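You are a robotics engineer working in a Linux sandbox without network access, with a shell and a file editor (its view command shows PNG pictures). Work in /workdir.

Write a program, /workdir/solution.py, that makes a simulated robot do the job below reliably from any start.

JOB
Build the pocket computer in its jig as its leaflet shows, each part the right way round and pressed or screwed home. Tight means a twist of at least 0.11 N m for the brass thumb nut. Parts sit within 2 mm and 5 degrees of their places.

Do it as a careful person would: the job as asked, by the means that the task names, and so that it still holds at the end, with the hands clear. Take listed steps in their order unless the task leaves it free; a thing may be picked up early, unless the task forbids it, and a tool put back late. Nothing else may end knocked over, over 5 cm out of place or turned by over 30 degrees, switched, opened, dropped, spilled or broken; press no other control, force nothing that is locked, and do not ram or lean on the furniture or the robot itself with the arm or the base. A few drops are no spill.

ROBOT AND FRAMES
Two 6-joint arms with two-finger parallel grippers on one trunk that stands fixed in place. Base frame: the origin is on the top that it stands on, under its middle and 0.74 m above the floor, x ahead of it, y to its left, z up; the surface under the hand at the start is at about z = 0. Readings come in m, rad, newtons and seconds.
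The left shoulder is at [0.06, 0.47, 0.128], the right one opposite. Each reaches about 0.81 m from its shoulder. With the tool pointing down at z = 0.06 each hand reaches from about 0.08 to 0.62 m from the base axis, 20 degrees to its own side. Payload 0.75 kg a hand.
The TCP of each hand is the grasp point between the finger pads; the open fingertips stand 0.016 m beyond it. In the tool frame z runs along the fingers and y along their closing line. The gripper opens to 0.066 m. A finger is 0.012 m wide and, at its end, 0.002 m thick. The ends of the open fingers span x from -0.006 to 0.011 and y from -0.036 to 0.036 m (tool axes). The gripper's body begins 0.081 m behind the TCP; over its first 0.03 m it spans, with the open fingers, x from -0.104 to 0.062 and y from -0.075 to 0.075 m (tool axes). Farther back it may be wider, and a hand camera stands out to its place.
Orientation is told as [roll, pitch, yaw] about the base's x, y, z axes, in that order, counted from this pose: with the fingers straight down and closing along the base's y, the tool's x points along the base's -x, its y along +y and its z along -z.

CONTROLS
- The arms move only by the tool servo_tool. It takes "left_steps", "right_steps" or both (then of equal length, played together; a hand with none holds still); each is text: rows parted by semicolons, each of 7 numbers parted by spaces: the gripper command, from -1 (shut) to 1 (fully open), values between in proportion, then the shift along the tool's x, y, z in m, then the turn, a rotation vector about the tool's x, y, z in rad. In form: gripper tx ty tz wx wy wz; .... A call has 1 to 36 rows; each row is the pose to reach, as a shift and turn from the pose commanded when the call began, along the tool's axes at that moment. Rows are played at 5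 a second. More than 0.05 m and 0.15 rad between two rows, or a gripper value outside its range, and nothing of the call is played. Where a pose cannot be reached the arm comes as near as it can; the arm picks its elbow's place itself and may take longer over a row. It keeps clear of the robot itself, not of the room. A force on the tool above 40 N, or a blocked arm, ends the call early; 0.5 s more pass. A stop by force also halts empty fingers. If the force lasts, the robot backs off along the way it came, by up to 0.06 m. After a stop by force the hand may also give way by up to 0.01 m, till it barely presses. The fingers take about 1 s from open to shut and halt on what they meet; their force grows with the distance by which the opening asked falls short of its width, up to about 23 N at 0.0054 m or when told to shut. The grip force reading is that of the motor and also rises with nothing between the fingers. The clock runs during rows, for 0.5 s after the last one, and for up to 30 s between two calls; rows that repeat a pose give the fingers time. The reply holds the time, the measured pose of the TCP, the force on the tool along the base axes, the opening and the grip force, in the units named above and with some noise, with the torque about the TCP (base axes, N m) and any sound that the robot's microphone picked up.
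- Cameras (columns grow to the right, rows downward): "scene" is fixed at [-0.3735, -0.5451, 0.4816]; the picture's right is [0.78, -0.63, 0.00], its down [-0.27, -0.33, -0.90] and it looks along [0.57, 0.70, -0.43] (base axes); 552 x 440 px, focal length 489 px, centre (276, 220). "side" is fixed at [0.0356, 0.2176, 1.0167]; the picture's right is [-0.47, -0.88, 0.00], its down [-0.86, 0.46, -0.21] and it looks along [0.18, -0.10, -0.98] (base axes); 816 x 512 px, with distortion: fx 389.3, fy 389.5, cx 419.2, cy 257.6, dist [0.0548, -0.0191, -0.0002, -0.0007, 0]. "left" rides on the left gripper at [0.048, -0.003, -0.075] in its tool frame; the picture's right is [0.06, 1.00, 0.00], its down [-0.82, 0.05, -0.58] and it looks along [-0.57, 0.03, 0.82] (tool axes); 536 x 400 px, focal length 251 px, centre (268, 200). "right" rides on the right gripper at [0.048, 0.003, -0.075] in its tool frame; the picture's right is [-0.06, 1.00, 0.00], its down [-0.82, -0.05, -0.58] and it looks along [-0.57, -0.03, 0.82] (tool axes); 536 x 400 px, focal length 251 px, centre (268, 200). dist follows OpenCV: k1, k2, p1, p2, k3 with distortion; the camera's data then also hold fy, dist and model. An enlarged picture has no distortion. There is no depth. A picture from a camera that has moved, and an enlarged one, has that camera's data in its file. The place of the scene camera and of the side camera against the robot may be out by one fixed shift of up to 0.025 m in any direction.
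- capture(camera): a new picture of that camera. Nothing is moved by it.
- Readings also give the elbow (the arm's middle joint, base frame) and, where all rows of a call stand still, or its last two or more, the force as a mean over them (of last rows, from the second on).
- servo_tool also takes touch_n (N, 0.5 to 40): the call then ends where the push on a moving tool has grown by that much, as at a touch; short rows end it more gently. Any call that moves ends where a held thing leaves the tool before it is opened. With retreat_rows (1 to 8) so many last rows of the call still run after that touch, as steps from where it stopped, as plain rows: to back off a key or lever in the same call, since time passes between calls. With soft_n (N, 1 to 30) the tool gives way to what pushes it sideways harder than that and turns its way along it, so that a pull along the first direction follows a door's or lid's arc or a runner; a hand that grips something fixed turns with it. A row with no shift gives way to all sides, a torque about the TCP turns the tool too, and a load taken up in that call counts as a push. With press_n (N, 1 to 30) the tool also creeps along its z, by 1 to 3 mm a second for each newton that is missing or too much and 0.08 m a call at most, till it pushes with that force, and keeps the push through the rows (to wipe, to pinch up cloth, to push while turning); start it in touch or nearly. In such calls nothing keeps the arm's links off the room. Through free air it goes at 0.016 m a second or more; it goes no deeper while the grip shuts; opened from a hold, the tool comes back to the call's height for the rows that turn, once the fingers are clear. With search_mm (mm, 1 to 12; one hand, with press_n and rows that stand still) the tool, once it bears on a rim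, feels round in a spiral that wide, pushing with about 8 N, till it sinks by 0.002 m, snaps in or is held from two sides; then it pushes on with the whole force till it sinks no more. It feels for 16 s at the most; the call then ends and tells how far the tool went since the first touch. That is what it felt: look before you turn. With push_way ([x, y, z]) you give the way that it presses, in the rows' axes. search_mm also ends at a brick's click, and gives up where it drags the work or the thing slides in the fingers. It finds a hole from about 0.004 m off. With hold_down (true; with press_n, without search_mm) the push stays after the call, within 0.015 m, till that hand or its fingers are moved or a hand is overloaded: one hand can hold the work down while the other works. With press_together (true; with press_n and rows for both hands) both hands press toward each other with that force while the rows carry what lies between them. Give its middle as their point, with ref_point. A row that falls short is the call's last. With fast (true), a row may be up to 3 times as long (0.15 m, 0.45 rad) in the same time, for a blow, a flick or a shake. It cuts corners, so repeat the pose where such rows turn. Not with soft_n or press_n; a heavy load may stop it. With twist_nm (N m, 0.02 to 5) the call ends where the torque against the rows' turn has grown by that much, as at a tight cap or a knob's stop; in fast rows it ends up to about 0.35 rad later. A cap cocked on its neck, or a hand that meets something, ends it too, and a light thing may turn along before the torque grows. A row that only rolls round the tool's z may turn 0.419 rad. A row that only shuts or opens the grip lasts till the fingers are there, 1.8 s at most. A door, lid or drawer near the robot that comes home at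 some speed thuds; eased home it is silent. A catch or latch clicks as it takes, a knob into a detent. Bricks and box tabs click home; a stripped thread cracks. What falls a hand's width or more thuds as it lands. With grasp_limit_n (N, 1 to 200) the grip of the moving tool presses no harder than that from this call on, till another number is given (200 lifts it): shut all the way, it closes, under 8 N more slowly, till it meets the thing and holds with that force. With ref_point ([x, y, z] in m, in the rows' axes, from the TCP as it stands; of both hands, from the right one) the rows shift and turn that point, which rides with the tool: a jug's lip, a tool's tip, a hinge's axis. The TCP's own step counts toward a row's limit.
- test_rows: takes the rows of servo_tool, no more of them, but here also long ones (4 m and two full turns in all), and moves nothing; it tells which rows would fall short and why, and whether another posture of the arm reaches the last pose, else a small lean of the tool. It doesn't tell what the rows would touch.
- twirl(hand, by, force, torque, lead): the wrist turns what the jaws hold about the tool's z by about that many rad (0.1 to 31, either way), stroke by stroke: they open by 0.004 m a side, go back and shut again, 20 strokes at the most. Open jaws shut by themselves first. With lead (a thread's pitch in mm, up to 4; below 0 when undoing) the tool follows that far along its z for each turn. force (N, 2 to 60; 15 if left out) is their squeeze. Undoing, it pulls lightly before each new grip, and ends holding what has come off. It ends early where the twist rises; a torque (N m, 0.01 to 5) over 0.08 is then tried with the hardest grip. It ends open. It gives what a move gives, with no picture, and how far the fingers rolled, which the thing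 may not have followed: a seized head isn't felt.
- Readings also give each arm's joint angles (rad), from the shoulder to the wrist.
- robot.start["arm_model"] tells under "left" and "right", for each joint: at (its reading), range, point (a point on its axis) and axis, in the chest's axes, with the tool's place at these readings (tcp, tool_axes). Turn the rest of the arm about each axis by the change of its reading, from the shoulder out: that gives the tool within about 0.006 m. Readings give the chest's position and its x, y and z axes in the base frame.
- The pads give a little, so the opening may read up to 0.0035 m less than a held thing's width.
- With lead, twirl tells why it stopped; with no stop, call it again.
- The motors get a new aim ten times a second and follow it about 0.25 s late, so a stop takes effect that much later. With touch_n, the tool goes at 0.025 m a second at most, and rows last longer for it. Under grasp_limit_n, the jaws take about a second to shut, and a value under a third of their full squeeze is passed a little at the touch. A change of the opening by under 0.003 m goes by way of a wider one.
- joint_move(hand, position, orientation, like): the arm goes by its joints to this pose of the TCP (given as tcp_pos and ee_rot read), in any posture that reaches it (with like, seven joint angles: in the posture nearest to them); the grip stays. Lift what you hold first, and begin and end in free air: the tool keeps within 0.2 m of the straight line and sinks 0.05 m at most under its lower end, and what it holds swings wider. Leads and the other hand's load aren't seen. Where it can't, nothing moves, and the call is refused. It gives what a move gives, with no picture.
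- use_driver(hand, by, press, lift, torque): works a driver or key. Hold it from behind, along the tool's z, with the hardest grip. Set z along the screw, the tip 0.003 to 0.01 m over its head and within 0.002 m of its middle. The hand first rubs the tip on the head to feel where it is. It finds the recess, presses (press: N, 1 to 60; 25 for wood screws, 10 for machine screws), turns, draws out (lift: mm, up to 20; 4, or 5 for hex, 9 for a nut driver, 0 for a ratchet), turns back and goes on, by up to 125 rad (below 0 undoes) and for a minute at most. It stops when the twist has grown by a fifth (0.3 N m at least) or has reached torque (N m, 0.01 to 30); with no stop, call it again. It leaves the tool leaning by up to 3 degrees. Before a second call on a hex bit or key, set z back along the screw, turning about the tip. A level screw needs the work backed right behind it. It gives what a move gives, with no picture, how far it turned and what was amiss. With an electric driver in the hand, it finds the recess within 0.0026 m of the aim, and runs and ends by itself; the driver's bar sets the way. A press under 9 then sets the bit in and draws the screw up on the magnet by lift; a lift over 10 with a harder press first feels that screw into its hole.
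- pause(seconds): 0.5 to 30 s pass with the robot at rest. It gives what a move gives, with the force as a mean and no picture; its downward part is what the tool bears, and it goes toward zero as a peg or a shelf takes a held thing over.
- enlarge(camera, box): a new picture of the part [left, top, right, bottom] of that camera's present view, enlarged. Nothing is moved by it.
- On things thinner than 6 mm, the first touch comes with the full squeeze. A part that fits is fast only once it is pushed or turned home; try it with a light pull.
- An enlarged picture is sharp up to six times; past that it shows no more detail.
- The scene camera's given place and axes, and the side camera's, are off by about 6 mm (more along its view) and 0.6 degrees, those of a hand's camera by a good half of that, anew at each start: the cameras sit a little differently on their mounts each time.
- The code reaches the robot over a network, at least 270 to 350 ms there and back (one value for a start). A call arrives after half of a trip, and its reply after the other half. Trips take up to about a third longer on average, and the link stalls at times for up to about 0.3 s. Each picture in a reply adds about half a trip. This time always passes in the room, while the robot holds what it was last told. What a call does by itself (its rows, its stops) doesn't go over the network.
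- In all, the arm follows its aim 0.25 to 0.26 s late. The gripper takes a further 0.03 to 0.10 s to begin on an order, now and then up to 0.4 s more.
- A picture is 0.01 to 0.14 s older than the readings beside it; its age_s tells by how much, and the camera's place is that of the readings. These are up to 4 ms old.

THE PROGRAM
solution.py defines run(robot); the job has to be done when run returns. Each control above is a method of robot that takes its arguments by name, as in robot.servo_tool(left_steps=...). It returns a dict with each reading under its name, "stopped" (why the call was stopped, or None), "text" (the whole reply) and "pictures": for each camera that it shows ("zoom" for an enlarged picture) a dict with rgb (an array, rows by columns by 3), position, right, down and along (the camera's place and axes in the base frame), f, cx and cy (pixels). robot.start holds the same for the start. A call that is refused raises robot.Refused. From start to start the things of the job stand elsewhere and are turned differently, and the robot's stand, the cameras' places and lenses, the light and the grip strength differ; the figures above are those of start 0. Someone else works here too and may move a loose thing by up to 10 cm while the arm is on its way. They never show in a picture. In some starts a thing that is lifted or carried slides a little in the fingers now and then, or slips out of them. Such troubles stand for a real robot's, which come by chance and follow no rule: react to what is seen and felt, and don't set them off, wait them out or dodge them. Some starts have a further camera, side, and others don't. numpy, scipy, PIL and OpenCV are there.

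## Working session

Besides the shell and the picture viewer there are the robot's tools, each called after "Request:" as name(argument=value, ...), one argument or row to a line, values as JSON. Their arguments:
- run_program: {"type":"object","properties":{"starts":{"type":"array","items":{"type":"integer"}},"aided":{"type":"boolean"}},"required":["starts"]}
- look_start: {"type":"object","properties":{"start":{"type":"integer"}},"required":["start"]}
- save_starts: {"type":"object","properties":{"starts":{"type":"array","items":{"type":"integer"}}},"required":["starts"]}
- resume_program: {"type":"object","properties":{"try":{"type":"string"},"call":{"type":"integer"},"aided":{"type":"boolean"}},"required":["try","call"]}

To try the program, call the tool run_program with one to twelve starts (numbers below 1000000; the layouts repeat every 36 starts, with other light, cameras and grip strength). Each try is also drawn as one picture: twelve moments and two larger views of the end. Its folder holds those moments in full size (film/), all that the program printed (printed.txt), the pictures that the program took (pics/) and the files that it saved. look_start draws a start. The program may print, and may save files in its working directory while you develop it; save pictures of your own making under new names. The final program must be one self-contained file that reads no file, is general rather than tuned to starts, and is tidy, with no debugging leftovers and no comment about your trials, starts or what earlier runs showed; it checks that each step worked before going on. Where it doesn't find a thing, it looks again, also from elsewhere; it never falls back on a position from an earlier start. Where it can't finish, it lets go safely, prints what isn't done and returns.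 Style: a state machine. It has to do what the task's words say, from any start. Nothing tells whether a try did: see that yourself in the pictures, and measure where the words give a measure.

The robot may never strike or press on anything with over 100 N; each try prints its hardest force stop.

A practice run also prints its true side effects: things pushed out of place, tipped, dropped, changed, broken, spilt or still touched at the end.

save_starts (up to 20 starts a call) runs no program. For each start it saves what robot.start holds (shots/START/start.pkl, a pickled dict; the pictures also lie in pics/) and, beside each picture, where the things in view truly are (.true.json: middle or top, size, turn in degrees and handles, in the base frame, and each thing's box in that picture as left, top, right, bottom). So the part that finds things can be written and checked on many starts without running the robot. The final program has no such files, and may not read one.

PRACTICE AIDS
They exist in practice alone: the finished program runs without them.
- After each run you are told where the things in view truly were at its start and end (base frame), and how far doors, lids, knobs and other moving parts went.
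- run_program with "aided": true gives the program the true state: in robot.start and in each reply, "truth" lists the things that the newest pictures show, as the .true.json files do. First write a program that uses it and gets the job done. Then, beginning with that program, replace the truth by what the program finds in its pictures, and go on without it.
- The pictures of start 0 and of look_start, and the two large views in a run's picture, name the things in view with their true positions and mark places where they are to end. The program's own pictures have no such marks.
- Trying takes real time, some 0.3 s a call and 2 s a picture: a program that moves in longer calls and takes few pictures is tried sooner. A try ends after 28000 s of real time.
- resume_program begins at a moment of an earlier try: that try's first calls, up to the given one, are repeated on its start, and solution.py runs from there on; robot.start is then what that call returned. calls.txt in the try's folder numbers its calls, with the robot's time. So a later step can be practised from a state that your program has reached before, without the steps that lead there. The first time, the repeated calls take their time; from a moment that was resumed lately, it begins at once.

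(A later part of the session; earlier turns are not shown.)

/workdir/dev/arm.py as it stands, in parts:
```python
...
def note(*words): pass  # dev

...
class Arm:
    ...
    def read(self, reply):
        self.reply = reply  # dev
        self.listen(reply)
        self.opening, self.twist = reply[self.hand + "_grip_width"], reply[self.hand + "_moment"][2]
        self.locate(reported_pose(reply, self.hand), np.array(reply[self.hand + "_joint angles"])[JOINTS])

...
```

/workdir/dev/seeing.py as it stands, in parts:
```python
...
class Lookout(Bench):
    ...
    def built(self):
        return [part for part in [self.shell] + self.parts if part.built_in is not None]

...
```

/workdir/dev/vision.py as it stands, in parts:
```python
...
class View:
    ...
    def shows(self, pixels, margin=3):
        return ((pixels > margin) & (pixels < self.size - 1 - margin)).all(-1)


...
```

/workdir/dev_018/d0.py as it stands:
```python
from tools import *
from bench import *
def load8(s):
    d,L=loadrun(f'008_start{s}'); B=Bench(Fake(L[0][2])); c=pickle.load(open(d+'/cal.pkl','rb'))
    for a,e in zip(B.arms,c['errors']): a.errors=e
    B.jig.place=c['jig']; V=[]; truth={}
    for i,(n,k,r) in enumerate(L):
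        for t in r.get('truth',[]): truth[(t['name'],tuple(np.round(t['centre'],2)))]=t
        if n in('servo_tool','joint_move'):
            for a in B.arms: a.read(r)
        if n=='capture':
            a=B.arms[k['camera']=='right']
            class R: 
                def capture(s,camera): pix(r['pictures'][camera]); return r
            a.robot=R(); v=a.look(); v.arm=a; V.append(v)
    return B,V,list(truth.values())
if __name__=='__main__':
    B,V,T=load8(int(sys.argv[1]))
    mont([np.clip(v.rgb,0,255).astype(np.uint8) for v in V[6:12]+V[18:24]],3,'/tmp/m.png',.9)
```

```bash
cd /workdir/dev; cat handling.py
```

```text
from planner import *

# ---------------------------------------------------------------------------- taking and placing

AIMS = np.array([(0, 0), (0, 0), (0, 1), (0, -1), (1, 0), (-1, 0), (0, 0), (1, 1.5), (-1, -1.5), (-1, 1.5), (1, -1.5)]) * MM
PRESS_FORCES = (7, 10, 14, 18, 23, 28)
STROKE = 2.7            # the wrist turns a nut from minus this angle to plus this angle
LIGHT_STROKES, HARD_STROKES = 6, 6
LIGHT_GRIP, HARDEST_GRIP = 5, 200       # N
TIGHT = 0.14            # N m


class Handler(Planner):
    """Handles one part at a time, as its planned move says."""

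    def __init__(self, robot):
        super().__init__(robot)
        self.part, self.move, self.arm = None, None, self.arms[0]
        self.in_hand, self.as_gripped = None, None      # the held part's pose in the tool's frame, now and at first
        self.jig_surveyed, self.jig_rehearsed = None, None
        self.level, self.askew = None, False            # the height at which the part lies; whether it tipped in the grip
        self.doubts = []

    # -- short moves

    def go(self, tool, pace=1.0):
        """Moves the tool along a short, straight way."""
        arm = self.arm
        arm.commanded()
        way = pose_step(inv(arm.tool()) @ tool)
        if norm(way[:3]) < 0.008 and norm(way[3:]) < 5 * DEG:
            waypoints = [arm.trim(tool)]
        else:
            count = 1 + int(norm(way[:3]) / 0.025)
            waypoints = [arm.reach(arm.tool() @ step_pose(way * (k + 1) / count)) for k in range(count)]
        if any(posture is None for posture in waypoints):
            raise Blocked(f"a place is out of the {arm.hand} arm's reach")
        arm.glide(waypoints, pace)

    def rise(self, height):
        """Lifts the fingertips to a height."""
        missing = height - self.arm.tip()[2]
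        if missing > 0.003:
            self.go(raised(self.arm.tool(), missing))

    def withdraw(self):
        """Takes the loosened fingers up and out of the work, and opens them."""
        self.rise(self.arm.tip()[2] + 0.012)
        self.arm.ask_opening(OPEN)
        self.rise(max(CARRY_HEIGHT + 0.01, self.arm.tip()[2] + 0.005))

    def bear_down(self, tool, force):
        """Pushes down, keeping to the plumb line through a pose. Gives how far the fingertips sank."""
        arm = self.arm
        before = arm.tip()[2]
        arm.push(arm.trim(raised(tool, before - apply(tool, FINGERTIP)[2])), force)
        note("push", force, offset(tool, arm.tool()), arm)
        return before - arm.tip()[2]

    def lower(self, tool):
        """Lets the hand down towards a pose in short steps, until something stops it or a catch snaps."""
        stalls = 0
        for _ in range(16):
            stalls = stalls + 1 if self.bear_down(tool, 4 + 3 * stalls) < 0.7 * MM else 0
            if stalls == 2 or self.arm.clicked or self.arm.tip()[2] < apply(tool, FINGERTIP)[2] - 0.006:
                break

    # -- taking

    def follow(self, shift_mm, turn_deg):
        """Looks at the loose part, which must be near where it was last seen."""
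        part, view = self.part, self.arm.look()
        doubt = part.doubt + camera_doubt(inv(view.place) @ part.place, shift_mm, turn_deg)
        if self.level is not None:
            scale = np.array([1, 1, min(1.0, 0.4 * MM / math.sqrt(doubt[2, 2])), 1, 1, 1])
            part.place, doubt = raised(part.place, self.level - part.place[2, 3]), doubt * np.outer(scale, scale)
        found = self.examine(view, part, part.place, doubt)
        note("follow", part.name, found, offset(part.place, view.place @ found.place), view, part)
        if found.score < 0.52 or found.facing < -0.3:
            raise Setback(f"the {part.name} is not where it was")
        self.adopt(view, part, found)

    def approach(self):
        """Brings the open fingers round the part, looking at it again on the way."""
        arm, part, hold = self.arm, self.part, self.move.hold
        part.place, part.doubt, arm.clicked = self.move.source, part.play, False
        self.level, self.askew = self.resting_level(part), False
        grounded = hold.grounded and self.level == 0
        arm.ask_opening(OPEN)
        self.travel(arm, arm.reach(raised(part.place @ hold.tool, CARRY_HEIGHT + 0.005 - part.place[2, 3] / 2)))
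        self.follow(1, 0.2)
        arm.ask_opening(hold.opening)
        self.go(raised(part.place @ hold.tool, part.shape.high[2] + 0.006))
        self.follow(0.5, 0.2)
        for attempt in range(4):
            self.go(raised(part.place @ hold.tool, 0.003 * grounded), 1.0 if attempt else 0.5)
            if grounded:
                self.feel_bench()
            self.follow((0.3, 0.3, 0.1), 0.1)
            miss = offset(part.place @ hold.tool, arm.tool())
            note("take miss", miss)
            if (abs(miss) < (1.3 + 20 * part.pattern.radius, 2, 1.2, 2, 2, 2.5)).all():
                break

    def feel_bench(self):
        """Sets the fingertips on the bench, which tells the part's height better than a picture does."""
        arm, part = self.arm, self.part
        tool = part.place @ self.move.hold.tool
        self.lower(tool)
        arm.relax()
        error = arm.tip()[2] - apply(tool, FINGERTIP)[2]
        note("felt", error / MM, arm.tip()[2] / MM)
        if abs(error) > 0.0035:
            raise Setback(f"the fingers did not come down beside the {part.name}")
        self.level, part.doubt = part.place[2, 3] + error, spread((1.5, 1.5, 0.1), (0.3, 0.3, 1))

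    def grip(self):
        arm, part = self.arm, self.part
        before = inv(arm.tool()) @ part.place
        arm.squeeze(HARDEST_GRIP)
        note("closed", arm.opening / MM)
        if not self.holding():
            raise Setback(f"the fingers did not close on the {part.name}")
        view, tilt = self.look_at_load(before), self.wobble()
        found = self.examine(view, part, arm.tool() @ before, spread((1.2, 1.2, 0.4), (tilt, tilt, 2)))
        note("gripped", part.name, found, offset(arm.tool() @ before, view.place @ found.place), view, part)
        self.in_hand = self.as_gripped = arm.mount() @ found.place if found.score > 0.5 else before
        part.place = None

    def holding(self):
        return -0.004 < self.arm.opening - self.move.hold.width < 0.0015

    def wobble(self):
        """By how many degrees the part may tilt in the fingers; on a small one that cannot be seen."""
        return 0.5 if self.part.small else 2.0

    def look_at_load(self, in_hand):
        """A picture of the held part. A small one gets a close-up, in which its size tells its distance."""
        view = self.arm.look()
        if self.part.small:
            self.arm.enlarge(view, apply(in_hand, self.part.shape.corners))
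        return view

    def held_place(self):
        return self.arm.tool() @ self.in_hand

    def watch_load(self):
        """Looks how the part sits in the fingers, where it may have slid. Gives the picture."""
        arm, part = self.arm, self.part
        if not self.holding():
            raise Setback(f"the {part.name} slipped out of the fingers")
        view, tilt = self.look_at_load(self.in_hand), self.wobble()
        prior, pivot = arm.tool() @ self.as_gripped, pose(None, -FINGERTIP) @ self.as_gripped
        found, moved = (self.examine(view, part, prior, camera_doubt(pivot, *doubt))
                        for doubt in (((1.0, 0.3, 1.0), (tilt, tilt, 0.5)), (2.5, 2.5 * tilt)))
        note("held", part.name, moved, found, offset(prior, view.place @ found.place), view, part)
        if moved.support > found.support + 0.15 and moved.score > 0.5:
            note("MOVED", offset(prior, view.place @ moved.place))
            self.in_hand = self.as_gripped = arm.mount() @ moved.place
        elif found.score > 0.45:
            self.in_hand = arm.mount() @ found.place
        self.askew |= max(found.score, moved.score) < 0.45 or (self.move.hold.tool @ self.in_hand)[2, 2] < math.cos(7 * DEG)
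        return view

    def draw_out(self):
        """Slides the held part out from under the foot plate of an arm, if it lies so near."""
        outline = apply(self.held_place(), self.part.shape.corners)[:, :2].astype(np.float32)
        for arm in self.arms:
            foot = arm.chain.points[0, :2]
            missing = 0.125 + cv2.pointPolygonTest(cv2.convexHull(outline), foot.tolist(), True)
            if missing > 0.003:
                away = outline.mean(0) - foot
                self.go(flat_pose(*away * missing / norm(away), 0.001) @ self.arm.tool(), 0.3)

    def carry(self, place):
        """Lifts the part and takes it over a place."""
        arm = self.arm
        if self.held_place()[2, 3] < 0.01:
            self.draw_out()
        self.rise(arm.tip()[2] + CARRY_HEIGHT - self.held_place()[2, 3])
        self.watch_load()
        height = CARRY_HEIGHT + 0.4 * self.part.pattern.radius * self.askew
        self.rise(arm.tip()[2] + height - self.held_place()[2, 3])
        goal = arm.reach(raised(place, height - place[2, 3]) @ inv(self.in_hand))
        self.travel(arm, goal, apply(self.in_hand, self.part.shape.corners))

    def let_go(self):
        self.arm.relax()
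        self.part.place, self.in_hand = self.held_place(), None
        self.arm.set_opening(self.move.hold.opening - 0.003)
        self.withdraw()

    def set_down(self, spot):
        self.carry(spot)
        self.watch_load()
        self.go(raised(spot, 0.006) @ inv(self.in_hand), 0.5)
        self.lower(spot @ inv(self.in_hand))
        self.let_go()

    # -- building in

    def rehearse(self):
        """Looks at the seat with an empty hand, from the posture in which the part will hide much of it."""
        arm, part = self.arm, self.part
        seat = self.seat_of(part)
        arm.ask_opening(OPEN)
        self.travel(arm, arm.reach(raised(seat @ self.move.hold.tool, CARRY_HEIGHT + 0.005 - seat[2, 3] / 2)))
        view = arm.look()
        loose = [(part.shape, part.place)]
        self.jig_rehearsed = self.sight_assembly(view, self.jig_surveyed, 1.2, 0.4, loose)
        if self.jig_rehearsed is None:
            raise Setback("the work does not look as it should")
        self.jig.place = self.jig_rehearsed
        self.sight_base(view, self.jig.place, part.base)

    def watch_work(self):
        """Looks at the held part and the work together. Gives the part's pose as seen from its seat."""
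        view = self.watch_load()
        if self.askew:
            raise Setback(f"the {self.part.name} has tipped in the fingers")
        seen = self.sight_assembly(view, self.jig_rehearsed, 0.4, 0.15, [(self.part.shape, self.held_place())])
        self.jig.place = self.jig_rehearsed if seen is None else seen
        note("misfit", offset(self.seat_of(self.part), self.held_place()))
        return inv(self.seat_of(self.part)) @ self.held_place()

    def over_seat(self, aim, height=0.0):
        return self.seat_of(self.part) @ flat_pose(*aim, height) @ inv(self.in_hand)

    def entered(self, place):
        """Whether the part, at a place, has found its way into its seat."""
        part = self.part
        misfit = inv(self.seat_of(part)) @ place
        twist = abs((yaw_of(misfit) + part.period / 2) % part.period - part.period / 2)
        return (norm(misfit[:2, 3]) < 0.003 and misfit[2, 3] < part.entry and (twist < 3 * DEG or part.spin == 5)
                and (misfit[0, 0] if part.spin == 3 else misfit[2, 2]) > math.cos(5 * DEG))

    def bring(self):
        """Carries the part to just over its seat."""
        part = self.part
        self.carry(self.seat_of(part) @ flat_pose(0, part.aside))
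        self.watch_work()
        self.go(self.over_seat((0, part.aside), part.rim + 0.004))
        self.watch_work()

    def align(self, aim):
        """Brings the part over a point near its seat, as well as the soft joints let it."""
        part = self.part
        for attempt in range(7):
            misfit = inv(self.seat_of(part)) @ self.held_place()
            over = misfit[2, 3] - part.rim
            self.go(self.over_seat(aim, part.rim + (over if 0.002 < over < 0.0045 else 0.003)))
            astray = apply(self.watch_work(), part.shape.corners) - part.shape.corners
            if norm(astray[:, :2] - aim, axis=1).max() < (0.7 + 0.08 * attempt) * MM + 0.003 * part.pattern.radius:
                break

    def press(self, tool, most):
        """Bears down harder and harder, until a catch snaps."""
        for force in PRESS_FORCES:
            for _ in range(3):
                if self.arm.clicked or force > most:
                    return
                if self.bear_down(tool, force) < 0.7 * MM:
                    break

    def seat(self, aim):
        """Lowers the part and presses it if it has a catch. False if it is not down in its seat."""
        arm, part = self.arm, self.part
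        self.lower(self.over_seat(aim))
        if arm.clicked:
            return True
        misfit = self.watch_work()
        if part.fastening != SNAP:
            return self.entered(self.held_place())
        if misfit[2, 3] >= part.entry:
            return False
        self.press(self.over_seat(aim), part.force)
        return arm.clicked or (self.watch_work()[2, 3] < 0.0008 and self.entered(self.held_place()))

    def insert(self):
        """Puts the held part into its seat; where it lands on the rim, it is lifted and aimed anew."""
        if not self.entered(self.held_place()):
            self.bring()
        elif self.seat(AIMS[0]):
            return
        drift = np.zeros(2)     # of the hand on its way down
        for aim in AIMS:
            self.align(aim - drift)
            if self.seat(aim - drift):
                return
            landed = (inv(self.seat_of(self.part)) @ self.held_place())[:2, 3]
            drift = np.clip(drift + 0.6 * (landed - aim), -0.002, 0.002)
            note("PECK failed", aim / MM, drift / MM)
            self.rise(self.arm.tip()[2] + 0.004)
        raise Setback(f"the {self.part.name} does not go into its seat")

    def hover(self, over):
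        """Brings the hand to a pose in the jig's frame, looking at the work on the way."""
        self.travel(self.arm, self.arm.reach(raised(self.jig.place @ over, 0.037)))
        for _ in range(6):
            self.resight(1.0, 0.3)
            miss = offset(self.jig.place @ over, self.arm.tool())
            note("hover miss", miss)
            if norm(miss[:2]) < 1.2 and abs(miss[2]) < 4:
                break
            self.go(self.jig.place @ over)

    def press_home(self, part):
        """Presses on a part in its seat with the fingertips. False if no catch was heard to shut."""
        _, self.arm, hold = min(((self.reach_cost(arm, hold, self.seat_of(part)) + 0.5 * (arm is not self.arm), arm, hold)
                                 for arm in self.arms for hold in part.presses), key=lambda option: option[0])
        arm = self.arm
        arm.ask_opening(hold.width)
        self.hover(raised(part.home() @ hold.tool, 0.008))
        tool, arm.clicked = self.seat_of(part) @ hold.tool, False
        self.lower(tool)
        self.press(tool, part.force + 4)
        arm.relax()
        self.withdraw()
        return arm.clicked

    def resight(self, shift_mm, turn_deg):
        """Looks at the work, with the part that was let go in its seat. Gives the picture."""
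        view = self.arm.look()
        load = [(self.part.shape, self.seat_of(self.part))]
        seen = self.sight_assembly(view, self.jig.place, shift_mm, turn_deg, load)
        self.jig.place = self.jig.place if seen is None else seen
        return view

    def inspect(self):
        """Looks at the part that was let go, and counts it as built in if it sits in its seat."""
        part, view = self.part, self.resight(1.0, 0.3)
        seat = self.seat_of(part)
        found = self.examine(view, part, seat, spread((1.5, 1.5, 1), (self.wobble(), self.wobble(), 2)))
        miss = offset(seat, view.place @ found.place)
        note("INSPECT", part.name, found, miss, self.open_catches(), view, part)
        down = miss[2] < (1.2 if part.fastening == THREAD else 2.2)
        if found.score > 0.5 and found.facing > -0.3 and down and norm(miss[:2]) < 1.8 and norm(miss[3:]) < 4:
            part.built_in = part.home() @ flat_pose(*miss[:2] * MM, 0, miss[5] * DEG)
        elif part.fastening == SNAP and self.open_catches() <= 0:
            part.built_in = part.home()
        else:
            raise Setback(f"the {part.name} does not sit in its seat")
        part.place = None
        self.rebuild()

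    def open_catches(self):
        """How many catches should have been heard to shut during this step, and were not."""
        return (self.part.fastening == SNAP) - sum(arm.catches for arm in self.arms)

    # -- thumb nuts

    def straddle_nut(self, tolerance):
        """Sets the fingers upright round the nut, with their tips clear of the frame."""
        arm, seat = self.arm, self.seat_of(self.part)
        arm.commanded()
        for attempt in range(10):
            tool = upright(*seat[:2, 3], seat[2, 3] + 0.0042 + FINGERTIP[2], yaw_of(arm.tool()) - math.pi)
            miss = apply(arm.tool(), FINGERTIP * UP) - apply(tool, FINGERTIP * UP)
            note("straddle", miss / MM)
            if max(norm(miss[:2]), abs(miss[2]) / 1.5) < tolerance + 0.12 * MM * attempt:
                return
            if norm(miss[:2]) > 0.0035:
                self.rise(seat[2, 3] + 0.015)
                tool = raised(tool, 0.011)
            self.go(tool)
        raise Setback("the fingers cannot be set round the nut")

    def loosen_fingers(self):
        if self.arm.command is not None:
            self.arm.relax()
        self.arm.set_opening(self.move.hold.opening)

    def regrip(self, force):
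        """Lets go of the nut, turns the wrist back and grips it again."""
        self.loosen_fingers()
        self.straddle_nut(1.6 * MM)
        self.arm.roll(-STROKE)
        self.resight(0.7, 0.2)
        self.straddle_nut(0.8 * MM)
        self.arm.squeeze(force)
        if not self.holding():
            raise Setback("the fingers did not close on the nut")

    def stroke(self, hard):
        """Turns the nut as far as the wrist goes. Gives "free", "slipped" or, where its twist stopped the wrist, "tight"."""
        arm = self.arm
        self.regrip(HARDEST_GRIP if hard else LIGHT_GRIP)
        try:
            arm.roll(STROKE, **({"step": 0.165, "twist_nm": TIGHT} if hard else {}))
        except Setback as stop:
            note("stroke stopped", hard, arm.clockwise * arm.posture[5], arm, stop)
            tight = "torque" in str(stop) and arm.opening > self.move.hold.width - 0.004
            arm.set_opening(self.move.hold.opening)
            return "tight" if tight else "slipped"
        note("stroke", hard, arm)
        return "free"

    def screw(self):
        """Runs the nut down with a light grip, then tightens it with the hardest until its twist stops the wrist."""
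        part = self.part
        part.place = self.seat_of(part)
        self.arm.ask_opening(self.move.hold.opening)
        self.hover(raised(part.home() @ self.move.hold.tool, 0.02))
        for _ in range(LIGHT_STROKES):
            if self.stroke(hard=False) != "free":
                break
        results = []
        while results.count("tight") < 2 and len(results) < HARD_STROKES:
            results.append(self.stroke(hard=True))
        if "tight" not in results:
            self.doubts.append(f"a {part.name} slips in the fingers before it is felt to be tight")
        self.loosen_fingers()
        self.withdraw()
```

```bash
cd /workdir/dev; cat job.py
```

```text
from enum import Enum, auto

from handling import *

# ---------------------------------------------------------------------------- the job

SETBACKS_ALLOWED = 7        # for each part


class State(Enum):
    CALIBRATE = auto()
    SURVEY = auto()
    NEXT_PART = auto()
    FIND = auto()
    PLAN = auto()
    TAKE = auto()
    RELAY = auto()
    INSERT = auto()
    SCREW = auto()
    PRESS = auto()
    INSPECT = auto()
    RECOVER = auto()
    GIVE_UP = auto()
    FINISH = auto()
    DONE = auto()


class Job(Handler):
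    """The state machine. Each state is a method that gives the next state or raises a Setback."""

    def __init__(self, robot):
        super().__init__(robot)
        self.views, self.surveys, self.setbacks, self.trouble = [], 0, 0, None

    def run(self, state=State.CALIBRATE):
        while state is not State.DONE:
            note("STATE", state, self.part and self.part.name)
            try:
                state = getattr(self, "on_" + state.name.lower())()
            except Setback as setback:
                note("SETBACK", setback)
                self.setbacks, self.trouble = self.setbacks + 1, self.trouble if state is State.GIVE_UP else setback
                if state is State.FINISH:
                    state = State.DONE
                elif state is State.GIVE_UP:
                    state = State.FINISH
                else:
                    state = State.RECOVER if self.setbacks <= SETBACKS_ALLOWED else State.GIVE_UP
        missing = [part.name for part in self.parts if part.built_in is None]
        print(f"Not done: {', '.join(missing)} ({self.trouble})." if missing else "All parts are built in.")
        for doubt in self.doubts:
            print(f"Not sure: {doubt}.")

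    def on_calibrate(self):
        for arm in self.arms:
            self.arm = arm
            self.learn_arm(arm)
            self.views += self.survey(arm)
        self.find_leaflet(self.views)
        self.jig_surveyed = self.jig.place
        self.take_stock()
        return State.NEXT_PART

    def on_survey(self):
        self.surveys += 1
        self.views = [view for arm in self.arms for view in self.survey(arm, self.surveys)]
        self.take_stock()
        if self.part.place is None:
            raise Setback(f"the {self.part.name} was not found")
        return State.PLAN

    def take_stock(self):
        """Finds all loose parts in the survey's pictures, the large ones first."""
        loose = [part for part in self.parts if part.built_in is None]
        for part in loose:
            part.place = None
        for part in sorted(loose, key=lambda part: -part.pattern.radius):
            self.discover(part, self.views)

    def on_next_part(self):
        self.part, self.setbacks = next((part for part in self.parts if part.built_in is None), None), 0
        if self.part is None:
            return State.FINISH
        for arm in self.arms:
            arm.catches = 0
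        return State.SURVEY if self.part.place is None else State.PLAN

    def on_find(self):
        """Looks for the part round where it was last known, from two heights."""
        part, last = self.part, self.part.place
        if last is None:
            return State.SURVEY
        part.place = None
        arms = sorted(self.arms, key=lambda arm: norm(last[:2, 3] - arm.chain.points[0, :2]))
        for arm, distance, yaw in ((arms[0], 0.22, 0), (arms[0], 0.33, 0), (arms[1], 0.26, 60 * DEG)):
            self.arm = arm
            view = self.look_at(arm, last[:3, 3] * (1, 1, 0), distance, yaw)
            if view is None:
                continue
            fallen_first = norm(last[:2, 3] - self.jig.place[:2, 3]) < 0.12
            searches = [lambda: self.discover(part, [view]), lambda: self.discover_fallen(part, view, last)]
            if any(search() for search in (searches[::-1] if fallen_first else searches)):
                return State.PLAN
        part.not_at.append(last[:2, 3])
        return State.SURVEY

    def on_plan(self):
        self.jig.place = self.jig_surveyed
        self.move = self.plan(self.part, self.views)
        if self.move.relay:
            self.arm = self.move.arm
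            view = self.look_at(self.arm, self.move.target[:3, 3], 0.3)
            self.move = self.plan(self.part, self.views if view is None else [view])
        self.arm = self.move.arm
        note("plan", self.arm.hand, self.move.hold.tilt, self.move.cost, self.move.relay, self.move.source[:3, 3] / MM, self.move.target[:3, 3] / MM)
        if not self.move.relay:
            self.rehearse()
            if self.on_stud(self.part):
                return State.SCREW
        return State.TAKE

    def on_take(self):
        self.approach()
        self.grip()
        return State.RELAY if self.move.relay else State.INSERT

    def on_relay(self):
        self.set_down(self.move.target)
        self.setbacks += 0.5
        return State.PLAN if self.setbacks <= SETBACKS_ALLOWED else State.GIVE_UP

    def on_insert(self):
        self.insert()
        self.let_go()
        return State.PLAN if self.part.fastening == THREAD else State.PRESS

    def on_screw(self):
        self.screw()
        return State.PRESS

    def on_press(self):
        """Presses on the part if its catch has not shut, and on the parts in reach if one was heard to open."""
        part = self.part
        if part.fastening == SNAP and not self.arm.clicked and not self.press_home(part):
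            raise Setback(f"the catch of the {part.name} does not shut")
        placed = [other for other in self.built() + [part] if other.presses]
        suspects = sorted((other for other in placed if not any(lid.covers(other) for lid in placed)),
                          key=lambda other: (norm(other.seat[:2, 3] - part.seat[:2, 3]), other.seat[2, 3]))
        for suspect in suspects + suspects[:1]:
            if self.open_catches() > 0:
                self.press_home(suspect)
        if self.open_catches() > 0:
            self.doubts.append(f"a catch was heard to open while the {part.name} went in, and not to shut again")
        return State.INSPECT

    def on_inspect(self):
        self.inspect()
        return State.NEXT_PART

    def on_recover(self):
        if isinstance(self.trouble, Blocked) and self.move is not None:
            self.move.hold.cost += 2
        self.empty_hand()
        if self.jig_surveyed is None:
            return State.CALIBRATE
        self.jig.place = self.jig_surveyed
        return State.FIND

    def empty_hand(self):
        """Puts down what the hand still holds, and takes the hand out of the work."""
        arm = self.arm
        arm.order(arm.robot.pause, seconds=0.5)
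        if self.in_hand is not None and self.holding() and not arm.clicked:
            spots = self.free_spots(self.part, self.views, arm, arm)
            spot = next((spot for _, spot in spots if self.take_cost(arm, self.part, self.move.hold, spot) < 1), None)
            if spot is not None:
                self.set_down(spot)
                return
            self.lower(arm.tool() @ flat_pose(0, 0, arm.tip()[2]))
        if self.in_hand is not None:
            self.part.place, self.in_hand = self.held_place(), None
        arm.set_opening(arm.opening + 0.007)
        self.withdraw()

    def on_give_up(self):
        self.empty_hand()
        return State.FINISH

    def on_finish(self):
        for arm in self.arms:
            if arm.tool()[1, 3] * arm.side < 0.34:
                self.park(arm)
        return State.DONE


def run(robot):
    Job(robot).run()
```

```bash
cd /workdir; cat > build.py <<'EOF'
"""Builds the single-file program from dev/ (dev tool)."""
import re,sys,ast
CHAIN="geom solids vision models arm finder bench parts seeing planner handling job".split()
HEAD='''"""Builds the pocket computer in its jig, as its leaflet shows.

The hand cameras are calibrated on the jig, and the parts are found by fitting their shapes to pictures. Each part is
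then taken, watched in the fingers, lowered into its seat, pressed or screwed home and inspected. The class Job at the
end is the state machine; a step that fails leads to RECOVER, from where the part is looked for and tried again.
"""

import contextlib
import math
from enum import Enum, auto

import cv2
import numpy as np
from scipy.spatial.transform import Rotation
'''
out=[HEAD]
for m in CHAIN:
    lines=[]
    for l in open(f'/workdir/dev/{m}.py').read().split('\n'):
        s=l.strip()
        if re.match(r'(import|from) \w',l) or s.startswith('note(') or s.endswith('# dev'): continue
        lines.append(l)
    body='\n'.join(lines).strip('\n')
    out.append(('\n' if m=='geom' else '\n\n')+body+'\n')
text=''.join(out)
ast.parse(text)
assert 'note(' not in text and '# dev' not in text
dest=sys.argv[1] if len(sys.argv)>1 else '/workdir/built.py'
open(dest,'w').write(text)
print(dest,len(text.split('\n')),'lines; longest',max(map(len,text.split('\n'))), 'over 120:',sum(len(l)>120 for l in text.split('\n')))
EOF
python build.py; python -c "import built" ; python -m pyflakes built.py 2>&1 | head; python -m pycodestyle --version; cat show.sh; cat dev/d6.py; cat dev/base.py
```

```text
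/workdir/built.py 2082 lines; longest 125 over 120: 13
python3.13: No module named pyflakes
#!/bin/bash
# show.sh run pattern
cat /workdir/runs/$1/out.txt | tr -s ' ' | sed -E 's/(left|right) joints allow a turn[^]]*\]( \/ )?//; s/\| None \|//' | grep -E "$2" | cut -c1-${3:-220}
import d0,json
from d0 import *
from planner import *
def truthbench(s):
    d=pickle.load(open(f'/workdir/shots/{s}/start.pkl','rb')); T={}
    for f in glob.glob(f'/workdir/shots/{s}/pics/*.true.json'):
        for t in json.load(open(f))['things']: T[(t['name'],tuple(t['centre']))]=t
    T=list(T.values()); B=Planner(Fake(d))
    sh=[t for t in T if t['name']=='back shell']
    B.jig.place=flat_pose(*(sh[0]['centre'][:2] if sh else (.245 if s!=14 else .195,0)),0,-90*DEG)
    lf=[t for t in T if t['name']=='pocket computer leaflet']; B.known=bool(sh and lf)
    B.leaflet.place=flat_pose(*lf[0]['centre'][:2],0,lf[0]['yaw']*DEG)@flat_pose(0,-.0995) if lf else B.jig.place@flat_pose(0,.22)
    for p in B.parts:
        t=[t for t in T if t['name']==p.name and not t.get('used')]
        if t: t[0]['used']=1; p.place=flat_pose(*t[0]['centre'][:2],max(t[0]['centre'][2]-.009,0)*('cell' in p.name),t[0]['yaw']*DEG)
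    return B
class Wide(View):
    def __init__(s):
        im=np.full((400,400,3),180,np.uint8); View.__init__(s,dict(rgb=im,f=1000,cx=200,cy=200),np.array([180.]*3)); s.place=pose(np.diag([1.,-1,-1]),(.25,0,3))
if __name__=='__main__':
  for s in map(int,sys.argv[1:]):
    B=truthbench(s)
    if not B.known: continue
    t0=time.time(); o=[]
    for p in B.parts:
        if p.place is None: o.append('?'); continue
        txt=p.name.split()[-1][:4]+':'
        for k in range(3):
            try: m=B.plan(p,[Wide()])
            except Setback as e: txt+='FAIL'; break
            room=B.clearance(m.arm,m.arm.solve(m.source@m.hold.tool),m.hold.opening)
            txt+=(f'<r{room*1e3:.0f}>' if room<.015 else '')+m.arm.hand[0].upper()+(f'{m.hold.tilt}' if m.hold.tilt else '')+(f'[{m.cost:.1f}]' if m.cost>1.5 else '')
            if not m.relay: break
            p.place=m.target; txt+=f'>({m.target[0,3]:.2f},{m.target[1,3]:.2f})'
        p.built_in=p.seat; o+=[txt]*(len(txt)>6)
    print(s,B.jig.place[:2,3],' '.join(o),f'{time.time()-t0:.0f}s',flush=True)
import numpy as np, cv2, time, pickle
from scipy.spatial.transform import Rotation as Rot
R0=np.diag([-1.,1,-1])
def Rof(e): return Rot.from_euler('xyz',e).as_matrix()@R0
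def eof(R): return Rot.from_matrix(R@R0).as_euler('xyz')
def T_(R,p):
    T=np.eye(4);T[:3,:3]=R;T[:3,3]=p;return T
def rv(w): return Rot.from_rotvec(w).as_matrix()
def lg(R): return Rot.from_matrix(R).as_rotvec()
inv=np.linalg.inv
class Log:
    """wraps robot; logs every call (pictures without pixels; they lie in pics/NNN_cam.png)"""
    def __init__(s,robot):
        s.robot=robot; s.log=[('start',{},robot.start)]; s.start=robot.start; s.Refused=robot.Refused; s.tag=None
    def __getattr__(s,n):
        def f(**k):
            try: r=getattr(s.robot,n)(**k)
            except s.Refused as e:
                s.log.append((n,dict(k,tag=s.tag),dict(refused=str(e)))); raise
            c=dict(r); c['pictures']={a:{x:y for x,y in p.items() if x!='rgb'} for a,p in (r.get('pictures') or {}).items()}
            s.log.append((n,dict(k,tag=s.tag),c)); return r
        return f
    def save(s): pickle.dump(s.log,open('log.pkl','wb'))
python3.13: No module named pycodestyle
```

Request:
run_program(
  starts=[11,5,18,31,3,6,10,32],
  aided=true,
)

```text
start 11: the program ran to its end; ended at 1306 s after 720 calls; force stops 0; side effects: none; picture: runs/020_start11/film.png
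truly, at the start (base frame, m): main board middle [0.06, -0.175, 0.005], turned 148.0 degrees; round speaker middle [0.176, -0.212, 0.006], turned -57.0 degrees; middle frame middle [0.196, 0.237, 0.012], turned -157.0 degrees; processor module middle [0.212, -0.331, 0.004], turned 85.0 degrees; copper heat sink middle [0.089, -0.266, 0.005], turned 69.0 degrees; lithium cell middle [0.395, 0.113, 0.009], turned -17.0 degrees; lithium cell middle [0.427, 0.04, 0.009], turned -126.0 degrees; brass thumb nut middle [0.42, -0.104, 0.006], turned 109.0 degrees; brass thumb nut middle [0.263, -0.338, 0.006], turned -153.0 degrees; screen unit middle [0.383, 0.229, 0.006], turned -72.0 degrees; keyboard unit middle [0.378, -0.231, 0.006], turned 96.0 degrees; scorched board middle [0.25, 0.605, 0.008], turned -97.0 degrees; dock leaflet middle [0.449, 0.745, 0.133], turned -90.0 degrees; yellow banana plug middle [0.241, -0.458, 0.006], turned -1.0 degrees; red banana plug middle [0.175, -0.438, 0.006], turned -1.0 degrees; black banana plug middle [0.305, -0.483, 0.006], turned -1.0 degrees
truly, at the end (base frame, m): main board middle [0.275, 0.0, 0.018], turned -90.0 degrees; round speaker middle [0.272, -0.03, 0.021], turned -148.0 degrees; middle frame middle [0.244, 0.0, 0.02], turned -90.0 degrees; processor module middle [0.272, 0.028, 0.019], turned -90.0 degrees; copper heat sink middle [0.272, 0.028, 0.026], turned -90.0 degrees; lithium cell middle [0.212, -0.028, 0.02], turned -90.0 degrees; lithium cell middle [0.212, 0.028, 0.021], turned -91.0 degrees; brass thumb nut middle [0.245, -0.048, 0.037], turned -51.0 degrees; brass thumb nut middle [0.245, 0.062, 0.037], turned 83.0 degrees; screen unit middle [0.28, 0.0, 0.034], turned -90.0 degrees; keyboard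 unit middle [0.208, 0.0, 0.034], turned -90.0 degrees; yellow banana plug middle [0.241, -0.458, 0.006], turned -1.0 degrees; red banana plug middle [0.175, -0.438, 0.006], turned -1.0 degrees; black banana plug middle [0.305, -0.483, 0.006], turned -1.0 degrees; scorched board middle [0.25, 0.605, 0.008], turned -97.0 degrees; green banana plug middle [0.274, -0.628, 0.006], turned -1.0 degrees
All parts are built in.

start 5: the program ran to its end; ended at 1367 s after 736 calls; force stops 0; side effects: none; picture: runs/020_start5/film.png
truly, at the start (base frame, m): main board middle [0.153, -0.163, 0.005], turned -15.0 degrees; round speaker middle [0.242, -0.248, 0.006], turned 8.0 degrees; middle frame middle [0.169, 0.242, 0.012], turned 95.0 degrees; processor module middle [0.271, -0.167, 0.004], turned -100.0 degrees; copper heat sink middle [0.026, -0.203, 0.005], turned -73.0 degrees; lithium cell middle [0.288, -0.246, 0.009], turned -88.0 degrees; lithium cell middle [0.445, -0.036, 0.009], turned -76.0 degrees; brass thumb nut middle [0.331, -0.161, 0.006], turned -101.0 degrees; brass thumb nut middle [0.197, -0.26, 0.006], turned -19.0 degrees; screen unit middle [0.401, 0.267, 0.006], turned 61.0 degrees; keyboard unit middle [0.372, -0.318, 0.006], turned 106.0 degrees; back shell middle [0.245, 0.0, 0.023], turned -90.0 degrees; black banana plug middle [0.305, -0.483, 0.006], turned -1.0 degrees; pocket computer leaflet middle [0.557, -0.079, 0.133], turned -85.0 degrees; yellow banana plug middle [0.241, -0.458, 0.006], turned -1.0 degrees; red banana plug middle [0.175, -0.438, 0.006], turned -1.0 degrees
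truly, at the end (base frame, m): main board middle [0.275, 0.0, 0.018], turned -89.0 degrees; round speaker middle [0.273, -0.03, 0.021], turned -80.0 degrees; middle frame middle [0.246, 0.0, 0.02], turned -90.0 degrees; processor module middle [0.272, 0.028, 0.019], turned -90.0 degrees; copper heat sink middle [0.272, 0.028, 0.026], turned -179.0 degrees; lithium cell middle [0.212, 0.028, 0.02], turned -90.0 degrees; lithium cell middle [0.212, -0.028, 0.02], turned -90.0 degrees; brass thumb nut middle [0.245, -0.048, 0.037], turned 105.0 degrees; brass thumb nut middle [0.245, 0.062, 0.037], turned 155.0 degrees; screen unit middle [0.282, 0.0, 0.034], turned -89.0 degrees; keyboard unit middle [0.209, -0.001, 0.034], turned -90.0 degrees; yellow banana plug middle [0.241, -0.458, 0.006], turned -1.0 degrees; red banana plug middle [0.175, -0.438, 0.006], turned -1.0 degrees; black banana plug middle [0.305, -0.483, 0.006], turned -1.0 degrees; scorched board middle [0.25, 0.605, 0.008], turned -97.0 degrees; green banana plug middle [0.274, -0.628, 0.006], turned -1.0 degrees
All parts are built in.

start 18: the program ran to its end; ended at 1221 s after 683 calls; force stops 0; side effects: none; picture: runs/020_start18/film.png
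truly, at the start (base frame, m): main board middle [0.162, -0.215, 0.005], turned -92.0 degrees; round speaker middle [0.145, -0.371, 0.006], turned 125.0 degrees; middle frame middle [0.082, 0.23, 0.012], turned 0.0 degrees; processor module middle [0.254, -0.332, 0.004], turned -41.0 degrees; copper heat sink middle [0.36, -0.307, 0.005], turned -173.0 degrees; lithium cell middle [0.43, -0.018, 0.009], turned -118.0 degrees; lithium cell middle [0.375, 0.0, 0.013], turned -92.0 degrees; brass thumb nut middle [0.129, -0.084, 0.006], turned 117.0 degrees; brass thumb nut middle [0.103, -0.182, 0.006], turned 28.0 degrees; screen unit middle [0.328, 0.254, 0.006], turned -107.0 degrees; keyboard unit middle [0.338, -0.194, 0.006], turned 45.0 degrees; back shell middle [0.245, 0.0, 0.023], turned -90.0 degrees; black banana plug middle [0.305, -0.483, 0.006], turned -1.0 degrees; yellow banana plug middle [0.241, -0.458, 0.006], turned -1.0 degrees; pocket computer leaflet middle [0.563, -0.057, 0.133], turned -91.0 degrees; red banana plug middle [0.175, -0.438, 0.006], turned -1.0 degrees
truly, at the end (base frame, m): main board middle [0.275, 0.0, 0.018], turned -90.0 degrees; round speaker middle [0.273, -0.03, 0.021], turned 81.0 degrees; middle frame middle [0.245, 0.0, 0.02], turned -90.0 degrees; processor module middle [0.272, 0.028, 0.019], turned -90.0 degrees; copper heat sink middle [0.272, 0.028, 0.026], turned 0.0 degrees; lithium cell middle [0.212, 0.028, 0.02], turned -90.0 degrees; lithium cell middle [0.212, -0.028, 0.021], turned -90.0 degrees; brass thumb nut middle [0.245, -0.048, 0.037], turned -67.0 degrees; brass thumb nut middle [0.245, 0.062, 0.037], turned -158.0 degrees; screen unit middle [0.281, 0.0, 0.034], turned -90.0 degrees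; keyboard unit middle [0.208, -0.001, 0.034], turned -90.0 degrees; yellow banana plug middle [0.241, -0.458, 0.006], turned -1.0 degrees; red banana plug middle [0.175, -0.438, 0.006], turned -1.0 degrees; black banana plug middle [0.305, -0.483, 0.006], turned -1.0 degrees; scorched board middle [0.25, 0.605, 0.008], turned -97.0 degrees; green banana plug middle [0.274, -0.628, 0.006], turned -1.0 degrees
All parts are built in.

start 31: the program ran to its end; ended at 1838 s after 1078 calls; force stops 0; side effects: none; picture: runs/020_start31/film.png
truly, at the start (base frame, m): main board middle [0.113, -0.065, 0.005], turned 166.0 degrees; round speaker middle [0.067, -0.329, 0.006], turned 124.0 degrees; middle frame middle [0.147, 0.288, 0.012], turned 112.0 degrees; processor module middle [0.42, -0.209, 0.004], turned 15.0 degrees; copper heat sink middle [0.192, -0.153, 0.005], turned -29.0 degrees; lithium cell middle [0.29, -0.041, 0.009], turned 71.0 degrees; lithium cell middle [0.407, 0.121, 0.011], turned 30.0 degrees; brass thumb nut middle [0.141, -0.133, 0.006], turned 65.0 degrees; brass thumb nut middle [0.286, -0.229, 0.006], turned 106.0 degrees; screen unit middle [0.344, 0.345, 0.006], turned -159.0 degrees; keyboard unit middle [0.39, -0.07, 0.006], turned -91.0 degrees; back shell middle [0.245, 0.1, 0.023], turned -90.0 degrees; pocket computer leaflet middle [0.563, 0.058, 0.133], turned -92.0 degrees; yellow banana plug middle [0.241, -0.358, 0.006], turned -1.0 degrees; black banana plug middle [0.305, -0.383, 0.006], turned -1.0 degrees; red banana plug middle [0.175, -0.338, 0.006], turned -1.0 degrees
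truly, at the end (base frame, m): main board middle [0.275, 0.103, 0.019], turned -90.0 degrees; round speaker middle [0.272, 0.073, 0.022], turned -145.0 degrees; middle frame middle [0.244, 0.103, 0.022], turned -90.0 degrees; processor module middle [0.272, 0.131, 0.021], turned -89.0 degrees; copper heat sink middle [0.272, 0.131, 0.028], turned -180.0 degrees; lithium cell middle [0.212, 0.076, 0.021], turned -90.0 degrees; lithium cell middle [0.211, 0.131, 0.022], turned -90.0 degrees; brass thumb nut middle [0.245, 0.055, 0.038], turned -58.0 degrees; brass thumb nut middle [0.244, 0.165, 0.04], turned -13.0 degrees; screen unit middle [0.281, 0.103, 0.035], turned -90.0 degrees; keyboard unit middle [0.208, 0.103, 0.036], turned -90.0 degrees; yellow banana plug middle [0.241, -0.358, 0.006], turned -1.0 degrees; black banana plug middle [0.305, -0.383, 0.006], turned -1.0 degrees; red banana plug middle [0.175, -0.338, 0.006], turned -1.0 degrees; green banana plug middle [0.274, -0.528, 0.006], turned -1.0 degrees; blue banana plug middle [0.208, -0.538, 0.006], turned -1.0 degrees
All parts are built in.

start 3: the program ran to its end; ended at 1315 s after 747 calls; force stops 0; side effects: none; picture: runs/020_start3/film.png
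truly, at the start (base frame, m): main board middle [0.131, -0.161, 0.005], turned -19.0 degrees; round speaker middle [0.236, -0.187, 0.006], turned 71.0 degrees; middle frame middle [0.229, 0.319, 0.012], turned 7.0 degrees; processor module middle [0.227, -0.255, 0.004], turned 98.0 degrees; copper heat sink middle [0.427, 0.017, 0.005], turned -149.0 degrees; lithium cell middle [0.152, -0.04, 0.009], turned -33.0 degrees; lithium cell middle [0.354, 0.183, 0.011], turned -19.0 degrees; brass thumb nut middle [0.155, 0.015, 0.006], turned -68.0 degrees; brass thumb nut middle [0.141, -0.3, 0.006], turned 130.0 degrees; screen unit middle [0.404, 0.386, 0.006], turned 87.0 degrees; keyboard unit middle [0.355, -0.108, 0.006], turned -68.0 degrees; pocket computer leaflet middle [0.56, 0.154, 0.133], turned -90.0 degrees; back shell middle [0.245, 0.1, 0.023], turned -90.0 degrees; red banana plug middle [0.175, -0.338, 0.006], turned -1.0 degrees; yellow banana plug middle [0.241, -0.358, 0.006], turned -1.0 degrees; black banana plug middle [0.305, -0.383, 0.006], turned -1.0 degrees
truly, at the end (base frame, m): main board middle [0.275, 0.111, 0.019], turned -90.0 degrees; round speaker middle [0.272, 0.08, 0.022], turned -19.0 degrees; middle frame middle [0.245, 0.111, 0.022], turned -91.0 degrees; processor module middle [0.272, 0.139, 0.021], turned -90.0 degrees; copper heat sink middle [0.272, 0.139, 0.028], turned 0.0 degrees; lithium cell middle [0.212, 0.084, 0.021], turned -90.0 degrees; lithium cell middle [0.212, 0.14, 0.023], turned -91.0 degrees; brass thumb nut middle [0.155, 0.015, 0.006], turned -68.0 degrees; brass thumb nut middle [0.245, 0.173, 0.04], turned -16.0 degrees; screen unit middle [0.404, 0.386, 0.006], turned 87.0 degrees; keyboard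 unit middle [0.355, -0.108, 0.006], turned -68.0 degrees; yellow banana plug middle [0.241, -0.358, 0.006], turned -1.0 degrees; black banana plug middle [0.305, -0.383, 0.006], turned -1.0 degrees; red banana plug middle [0.175, -0.338, 0.006], turned -1.0 degrees; green banana plug middle [0.274, -0.528, 0.006], turned -1.0 degrees; blue banana plug middle [0.208, -0.538, 0.006], turned -1.0 degrees
Not done: brass thumb nut, screen unit, keyboard unit (the work does not look as it should).

start 6: the program ran to its end; ended at 1237 s after 698 calls; force stops 0; side effects: none; picture: runs/020_start6/film.png
truly, at the start (base frame, m): main board middle [0.122, -0.1, 0.005], turned -74.0 degrees; round speaker middle [0.384, -0.144, 0.006], turned 110.0 degrees; middle frame middle [0.167, 0.277, 0.012], turned -119.0 degrees; processor module middle [0.017, -0.124, 0.004], turned 77.0 degrees; copper heat sink middle [0.213, -0.207, 0.005], turned 112.0 degrees; lithium cell middle [0.292, 0.196, 0.009], turned -102.0 degrees; lithium cell middle [0.374, 0.06, 0.014], turned 112.0 degrees; brass thumb nut middle [0.347, -0.352, 0.006], turned -89.0 degrees; brass thumb nut middle [0.054, -0.181, 0.006], turned 16.0 degrees; screen unit middle [0.381, 0.269, 0.006], turned -102.0 degrees; keyboard unit middle [0.407, -0.276, 0.006], turned -4.0 degrees; back shell middle [0.245, 0.0, 0.023], turned -90.0 degrees; pocket computer leaflet middle [0.552, 0.036, 0.133], turned -90.0 degrees; black banana plug middle [0.305, -0.483, 0.006], turned -1.0 degrees; yellow banana plug middle [0.241, -0.458, 0.006], turned -1.0 degrees; red banana plug middle [0.175, -0.438, 0.006], turned -1.0 degrees
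truly, at the end (base frame, m): main board middle [0.275, 0.0, 0.018], turned -90.0 degrees; round speaker middle [0.272, -0.03, 0.021], turned 19.0 degrees; middle frame middle [0.244, 0.001, 0.02], turned -90.0 degrees; processor module middle [0.272, 0.028, 0.019], turned -90.0 degrees; copper heat sink middle [0.272, 0.028, 0.026], turned 0.0 degrees; lithium cell middle [0.212, 0.028, 0.02], turned -90.0 degrees; lithium cell middle [0.212, -0.028, 0.02], turned -90.0 degrees; brass thumb nut middle [0.245, 0.062, 0.037], turned 147.0 degrees; brass thumb nut middle [0.245, -0.048, 0.037], turned -99.0 degrees; screen unit middle [0.28, 0.001, 0.034], turned -90.0 degrees; keyboard unit middle [0.208, 0.001, 0.034], turned -90.0 degrees; yellow banana plug middle [0.241, -0.458, 0.006], turned -1.0 degrees; red banana plug middle [0.175, -0.438, 0.006], turned -1.0 degrees; black banana plug middle [0.305, -0.483, 0.006], turned -1.0 degrees; scorched board middle [0.25, 0.605, 0.008], turned -97.0 degrees; green banana plug middle [0.274, -0.628, 0.006], turned -1.0 degrees
All parts are built in.

start 10: the program ran to its end; ended at 890 s after 539 calls; force stops 0; side effects: none; picture: runs/020_start10/film.png
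truly, at the start (base frame, m): main board middle [0.263, -0.191, 0.005], turned 169.0 degrees; round speaker middle [0.11, -0.222, 0.006], turned 12.0 degrees; middle frame middle [0.195, 0.252, 0.012], turned 61.0 degrees; processor module middle [0.212, -0.36, 0.004], turned -173.0 degrees; copper heat sink middle [0.308, -0.398, 0.005], turned -5.0 degrees; lithium cell middle [0.395, 0.084, 0.011], turned 26.0 degrees; lithium cell middle [0.118, 0.073, 0.009], turned -20.0 degrees; brass thumb nut middle [0.304, -0.263, 0.006], turned 169.0 degrees; brass thumb nut middle [0.234, -0.402, 0.006], turned -105.0 degrees; screen unit middle [0.5, 0.257, 0.006], turned -92.0 degrees; keyboard unit middle [0.406, -0.225, 0.006], turned -77.0 degrees; back shell middle [0.245, 0.0, 0.023], turned -90.0 degrees; black banana plug middle [0.305, -0.483, 0.006], turned -1.0 degrees; yellow banana plug middle [0.241, -0.458, 0.006], turned -1.0 degrees; red banana plug middle [0.175, -0.438, 0.006], turned -1.0 degrees; pocket computer leaflet middle [0.581, -0.077, 0.133], turned -88.0 degrees
truly, at the end (base frame, m): main board middle [0.275, 0.009, 0.019], turned -90.0 degrees; round speaker middle [0.272, -0.022, 0.022], turned -78.0 degrees; middle frame middle [0.245, 0.009, 0.022], turned -90.0 degrees; processor module middle [0.271, 0.037, 0.021], turned -90.0 degrees; copper heat sink middle [0.271, 0.037, 0.028], turned 0.0 degrees; lithium cell middle [0.212, -0.019, 0.021], turned -90.0 degrees; lithium cell middle [0.212, 0.037, 0.022], turned -90.0 degrees; brass thumb nut middle [0.304, -0.263, 0.006], turned 169.0 degrees; brass thumb nut middle [0.259, 0.142, 0.006], turned -114.0 degrees; screen unit middle [0.5, 0.257, 0.006], turned -92.0 degrees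; keyboard unit middle [0.406, -0.225, 0.006], turned -77.0 degrees; yellow banana plug middle [0.241, -0.458, 0.006], turned -1.0 degrees; red banana plug middle [0.175, -0.438, 0.006], turned -1.0 degrees; black banana plug middle [0.305, -0.483, 0.006], turned -1.0 degrees; scorched board middle [0.25, 0.605, 0.008], turned -97.0 degrees; green banana plug middle [0.274, -0.628, 0.006], turned -1.0 degrees
Not done: brass thumb nut, brass thumb nut, screen unit, keyboard unit (the work does not look as it should).

start 32: the program ran to its end; ended at 378 s after 184 calls; force stops 0; side effects: none; picture: runs/020_start32/film.png
truly, at the start (base frame, m): main board middle [0.101, -0.154, 0.005], turned -65.0 degrees; round speaker middle [0.273, -0.27, 0.006], turned 158.0 degrees; middle frame middle [0.155, 0.218, 0.012], turned -41.0 degrees; processor module middle [0.099, -0.36, 0.004], turned 122.0 degrees; copper heat sink middle [0.143, -0.035, 0.005], turned 118.0 degrees; lithium cell middle [0.462, 0.086, 0.009], turned 101.0 degrees; lithium cell middle [0.354, -0.08, 0.011], turned -171.0 degrees; brass thumb nut middle [0.216, -0.35, 0.006], turned -43.0 degrees; brass thumb nut middle [0.32, -0.223, 0.006], turned -48.0 degrees; screen unit middle [0.344, 0.205, 0.006], turned 96.0 degrees; keyboard unit middle [0.451, -0.263, 0.006], turned -136.0 degrees; back shell middle [0.245, 0.0, 0.023], turned -90.0 degrees; pocket computer leaflet middle [0.577, 0.052, 0.133], turned -92.0 degrees; yellow banana plug middle [0.241, -0.458, 0.006], turned -1.0 degrees; red banana plug middle [0.175, -0.438, 0.006], turned -1.0 degrees; black banana plug middle [0.305, -0.483, 0.006], turned -1.0 degrees
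truly, at the end (base frame, m): main board middle [0.274, 0.0, 0.018], turned -90.0 degrees; round speaker middle [0.273, -0.27, 0.006], turned 158.0 degrees; middle frame middle [0.155, 0.218, 0.012], turned -41.0 degrees; processor module middle [0.099, -0.36, 0.004], turned 122.0 degrees; copper heat sink middle [0.143, -0.035, 0.005], turned 118.0 degrees; lithium cell middle [0.462, 0.086, 0.009], turned 101.0 degrees; lithium cell middle [0.354, -0.08, 0.011], turned -171.0 degrees; brass thumb nut middle [0.216, -0.35, 0.006], turned -43.0 degrees; brass thumb nut middle [0.32, -0.223, 0.006], turned -48.0 degrees; screen unit middle [0.344, 0.205, 0.006], turned 96.0 degrees; keyboard unit middle [0.451, -0.263, 0.006], turned -136.0 degrees; red banana plug middle [0.175, -0.438, 0.006], turned -1.0 degrees; yellow banana plug middle [0.241, -0.458, 0.006], turned -1.0 degrees; black banana plug middle [0.305, -0.483, 0.006], turned -1.0 degrees; scorched board middle [0.25, 0.605, 0.008], turned -97.0 degrees; new board middle [0.03, 0.615, 0.008], turned -86.0 degrees
Not done: processor module, copper heat sink, round speaker, lithium cell, lithium cell, middle frame, brass thumb nut, brass thumb nut, screen unit, keyboard unit (no hand can take the processor module).
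```

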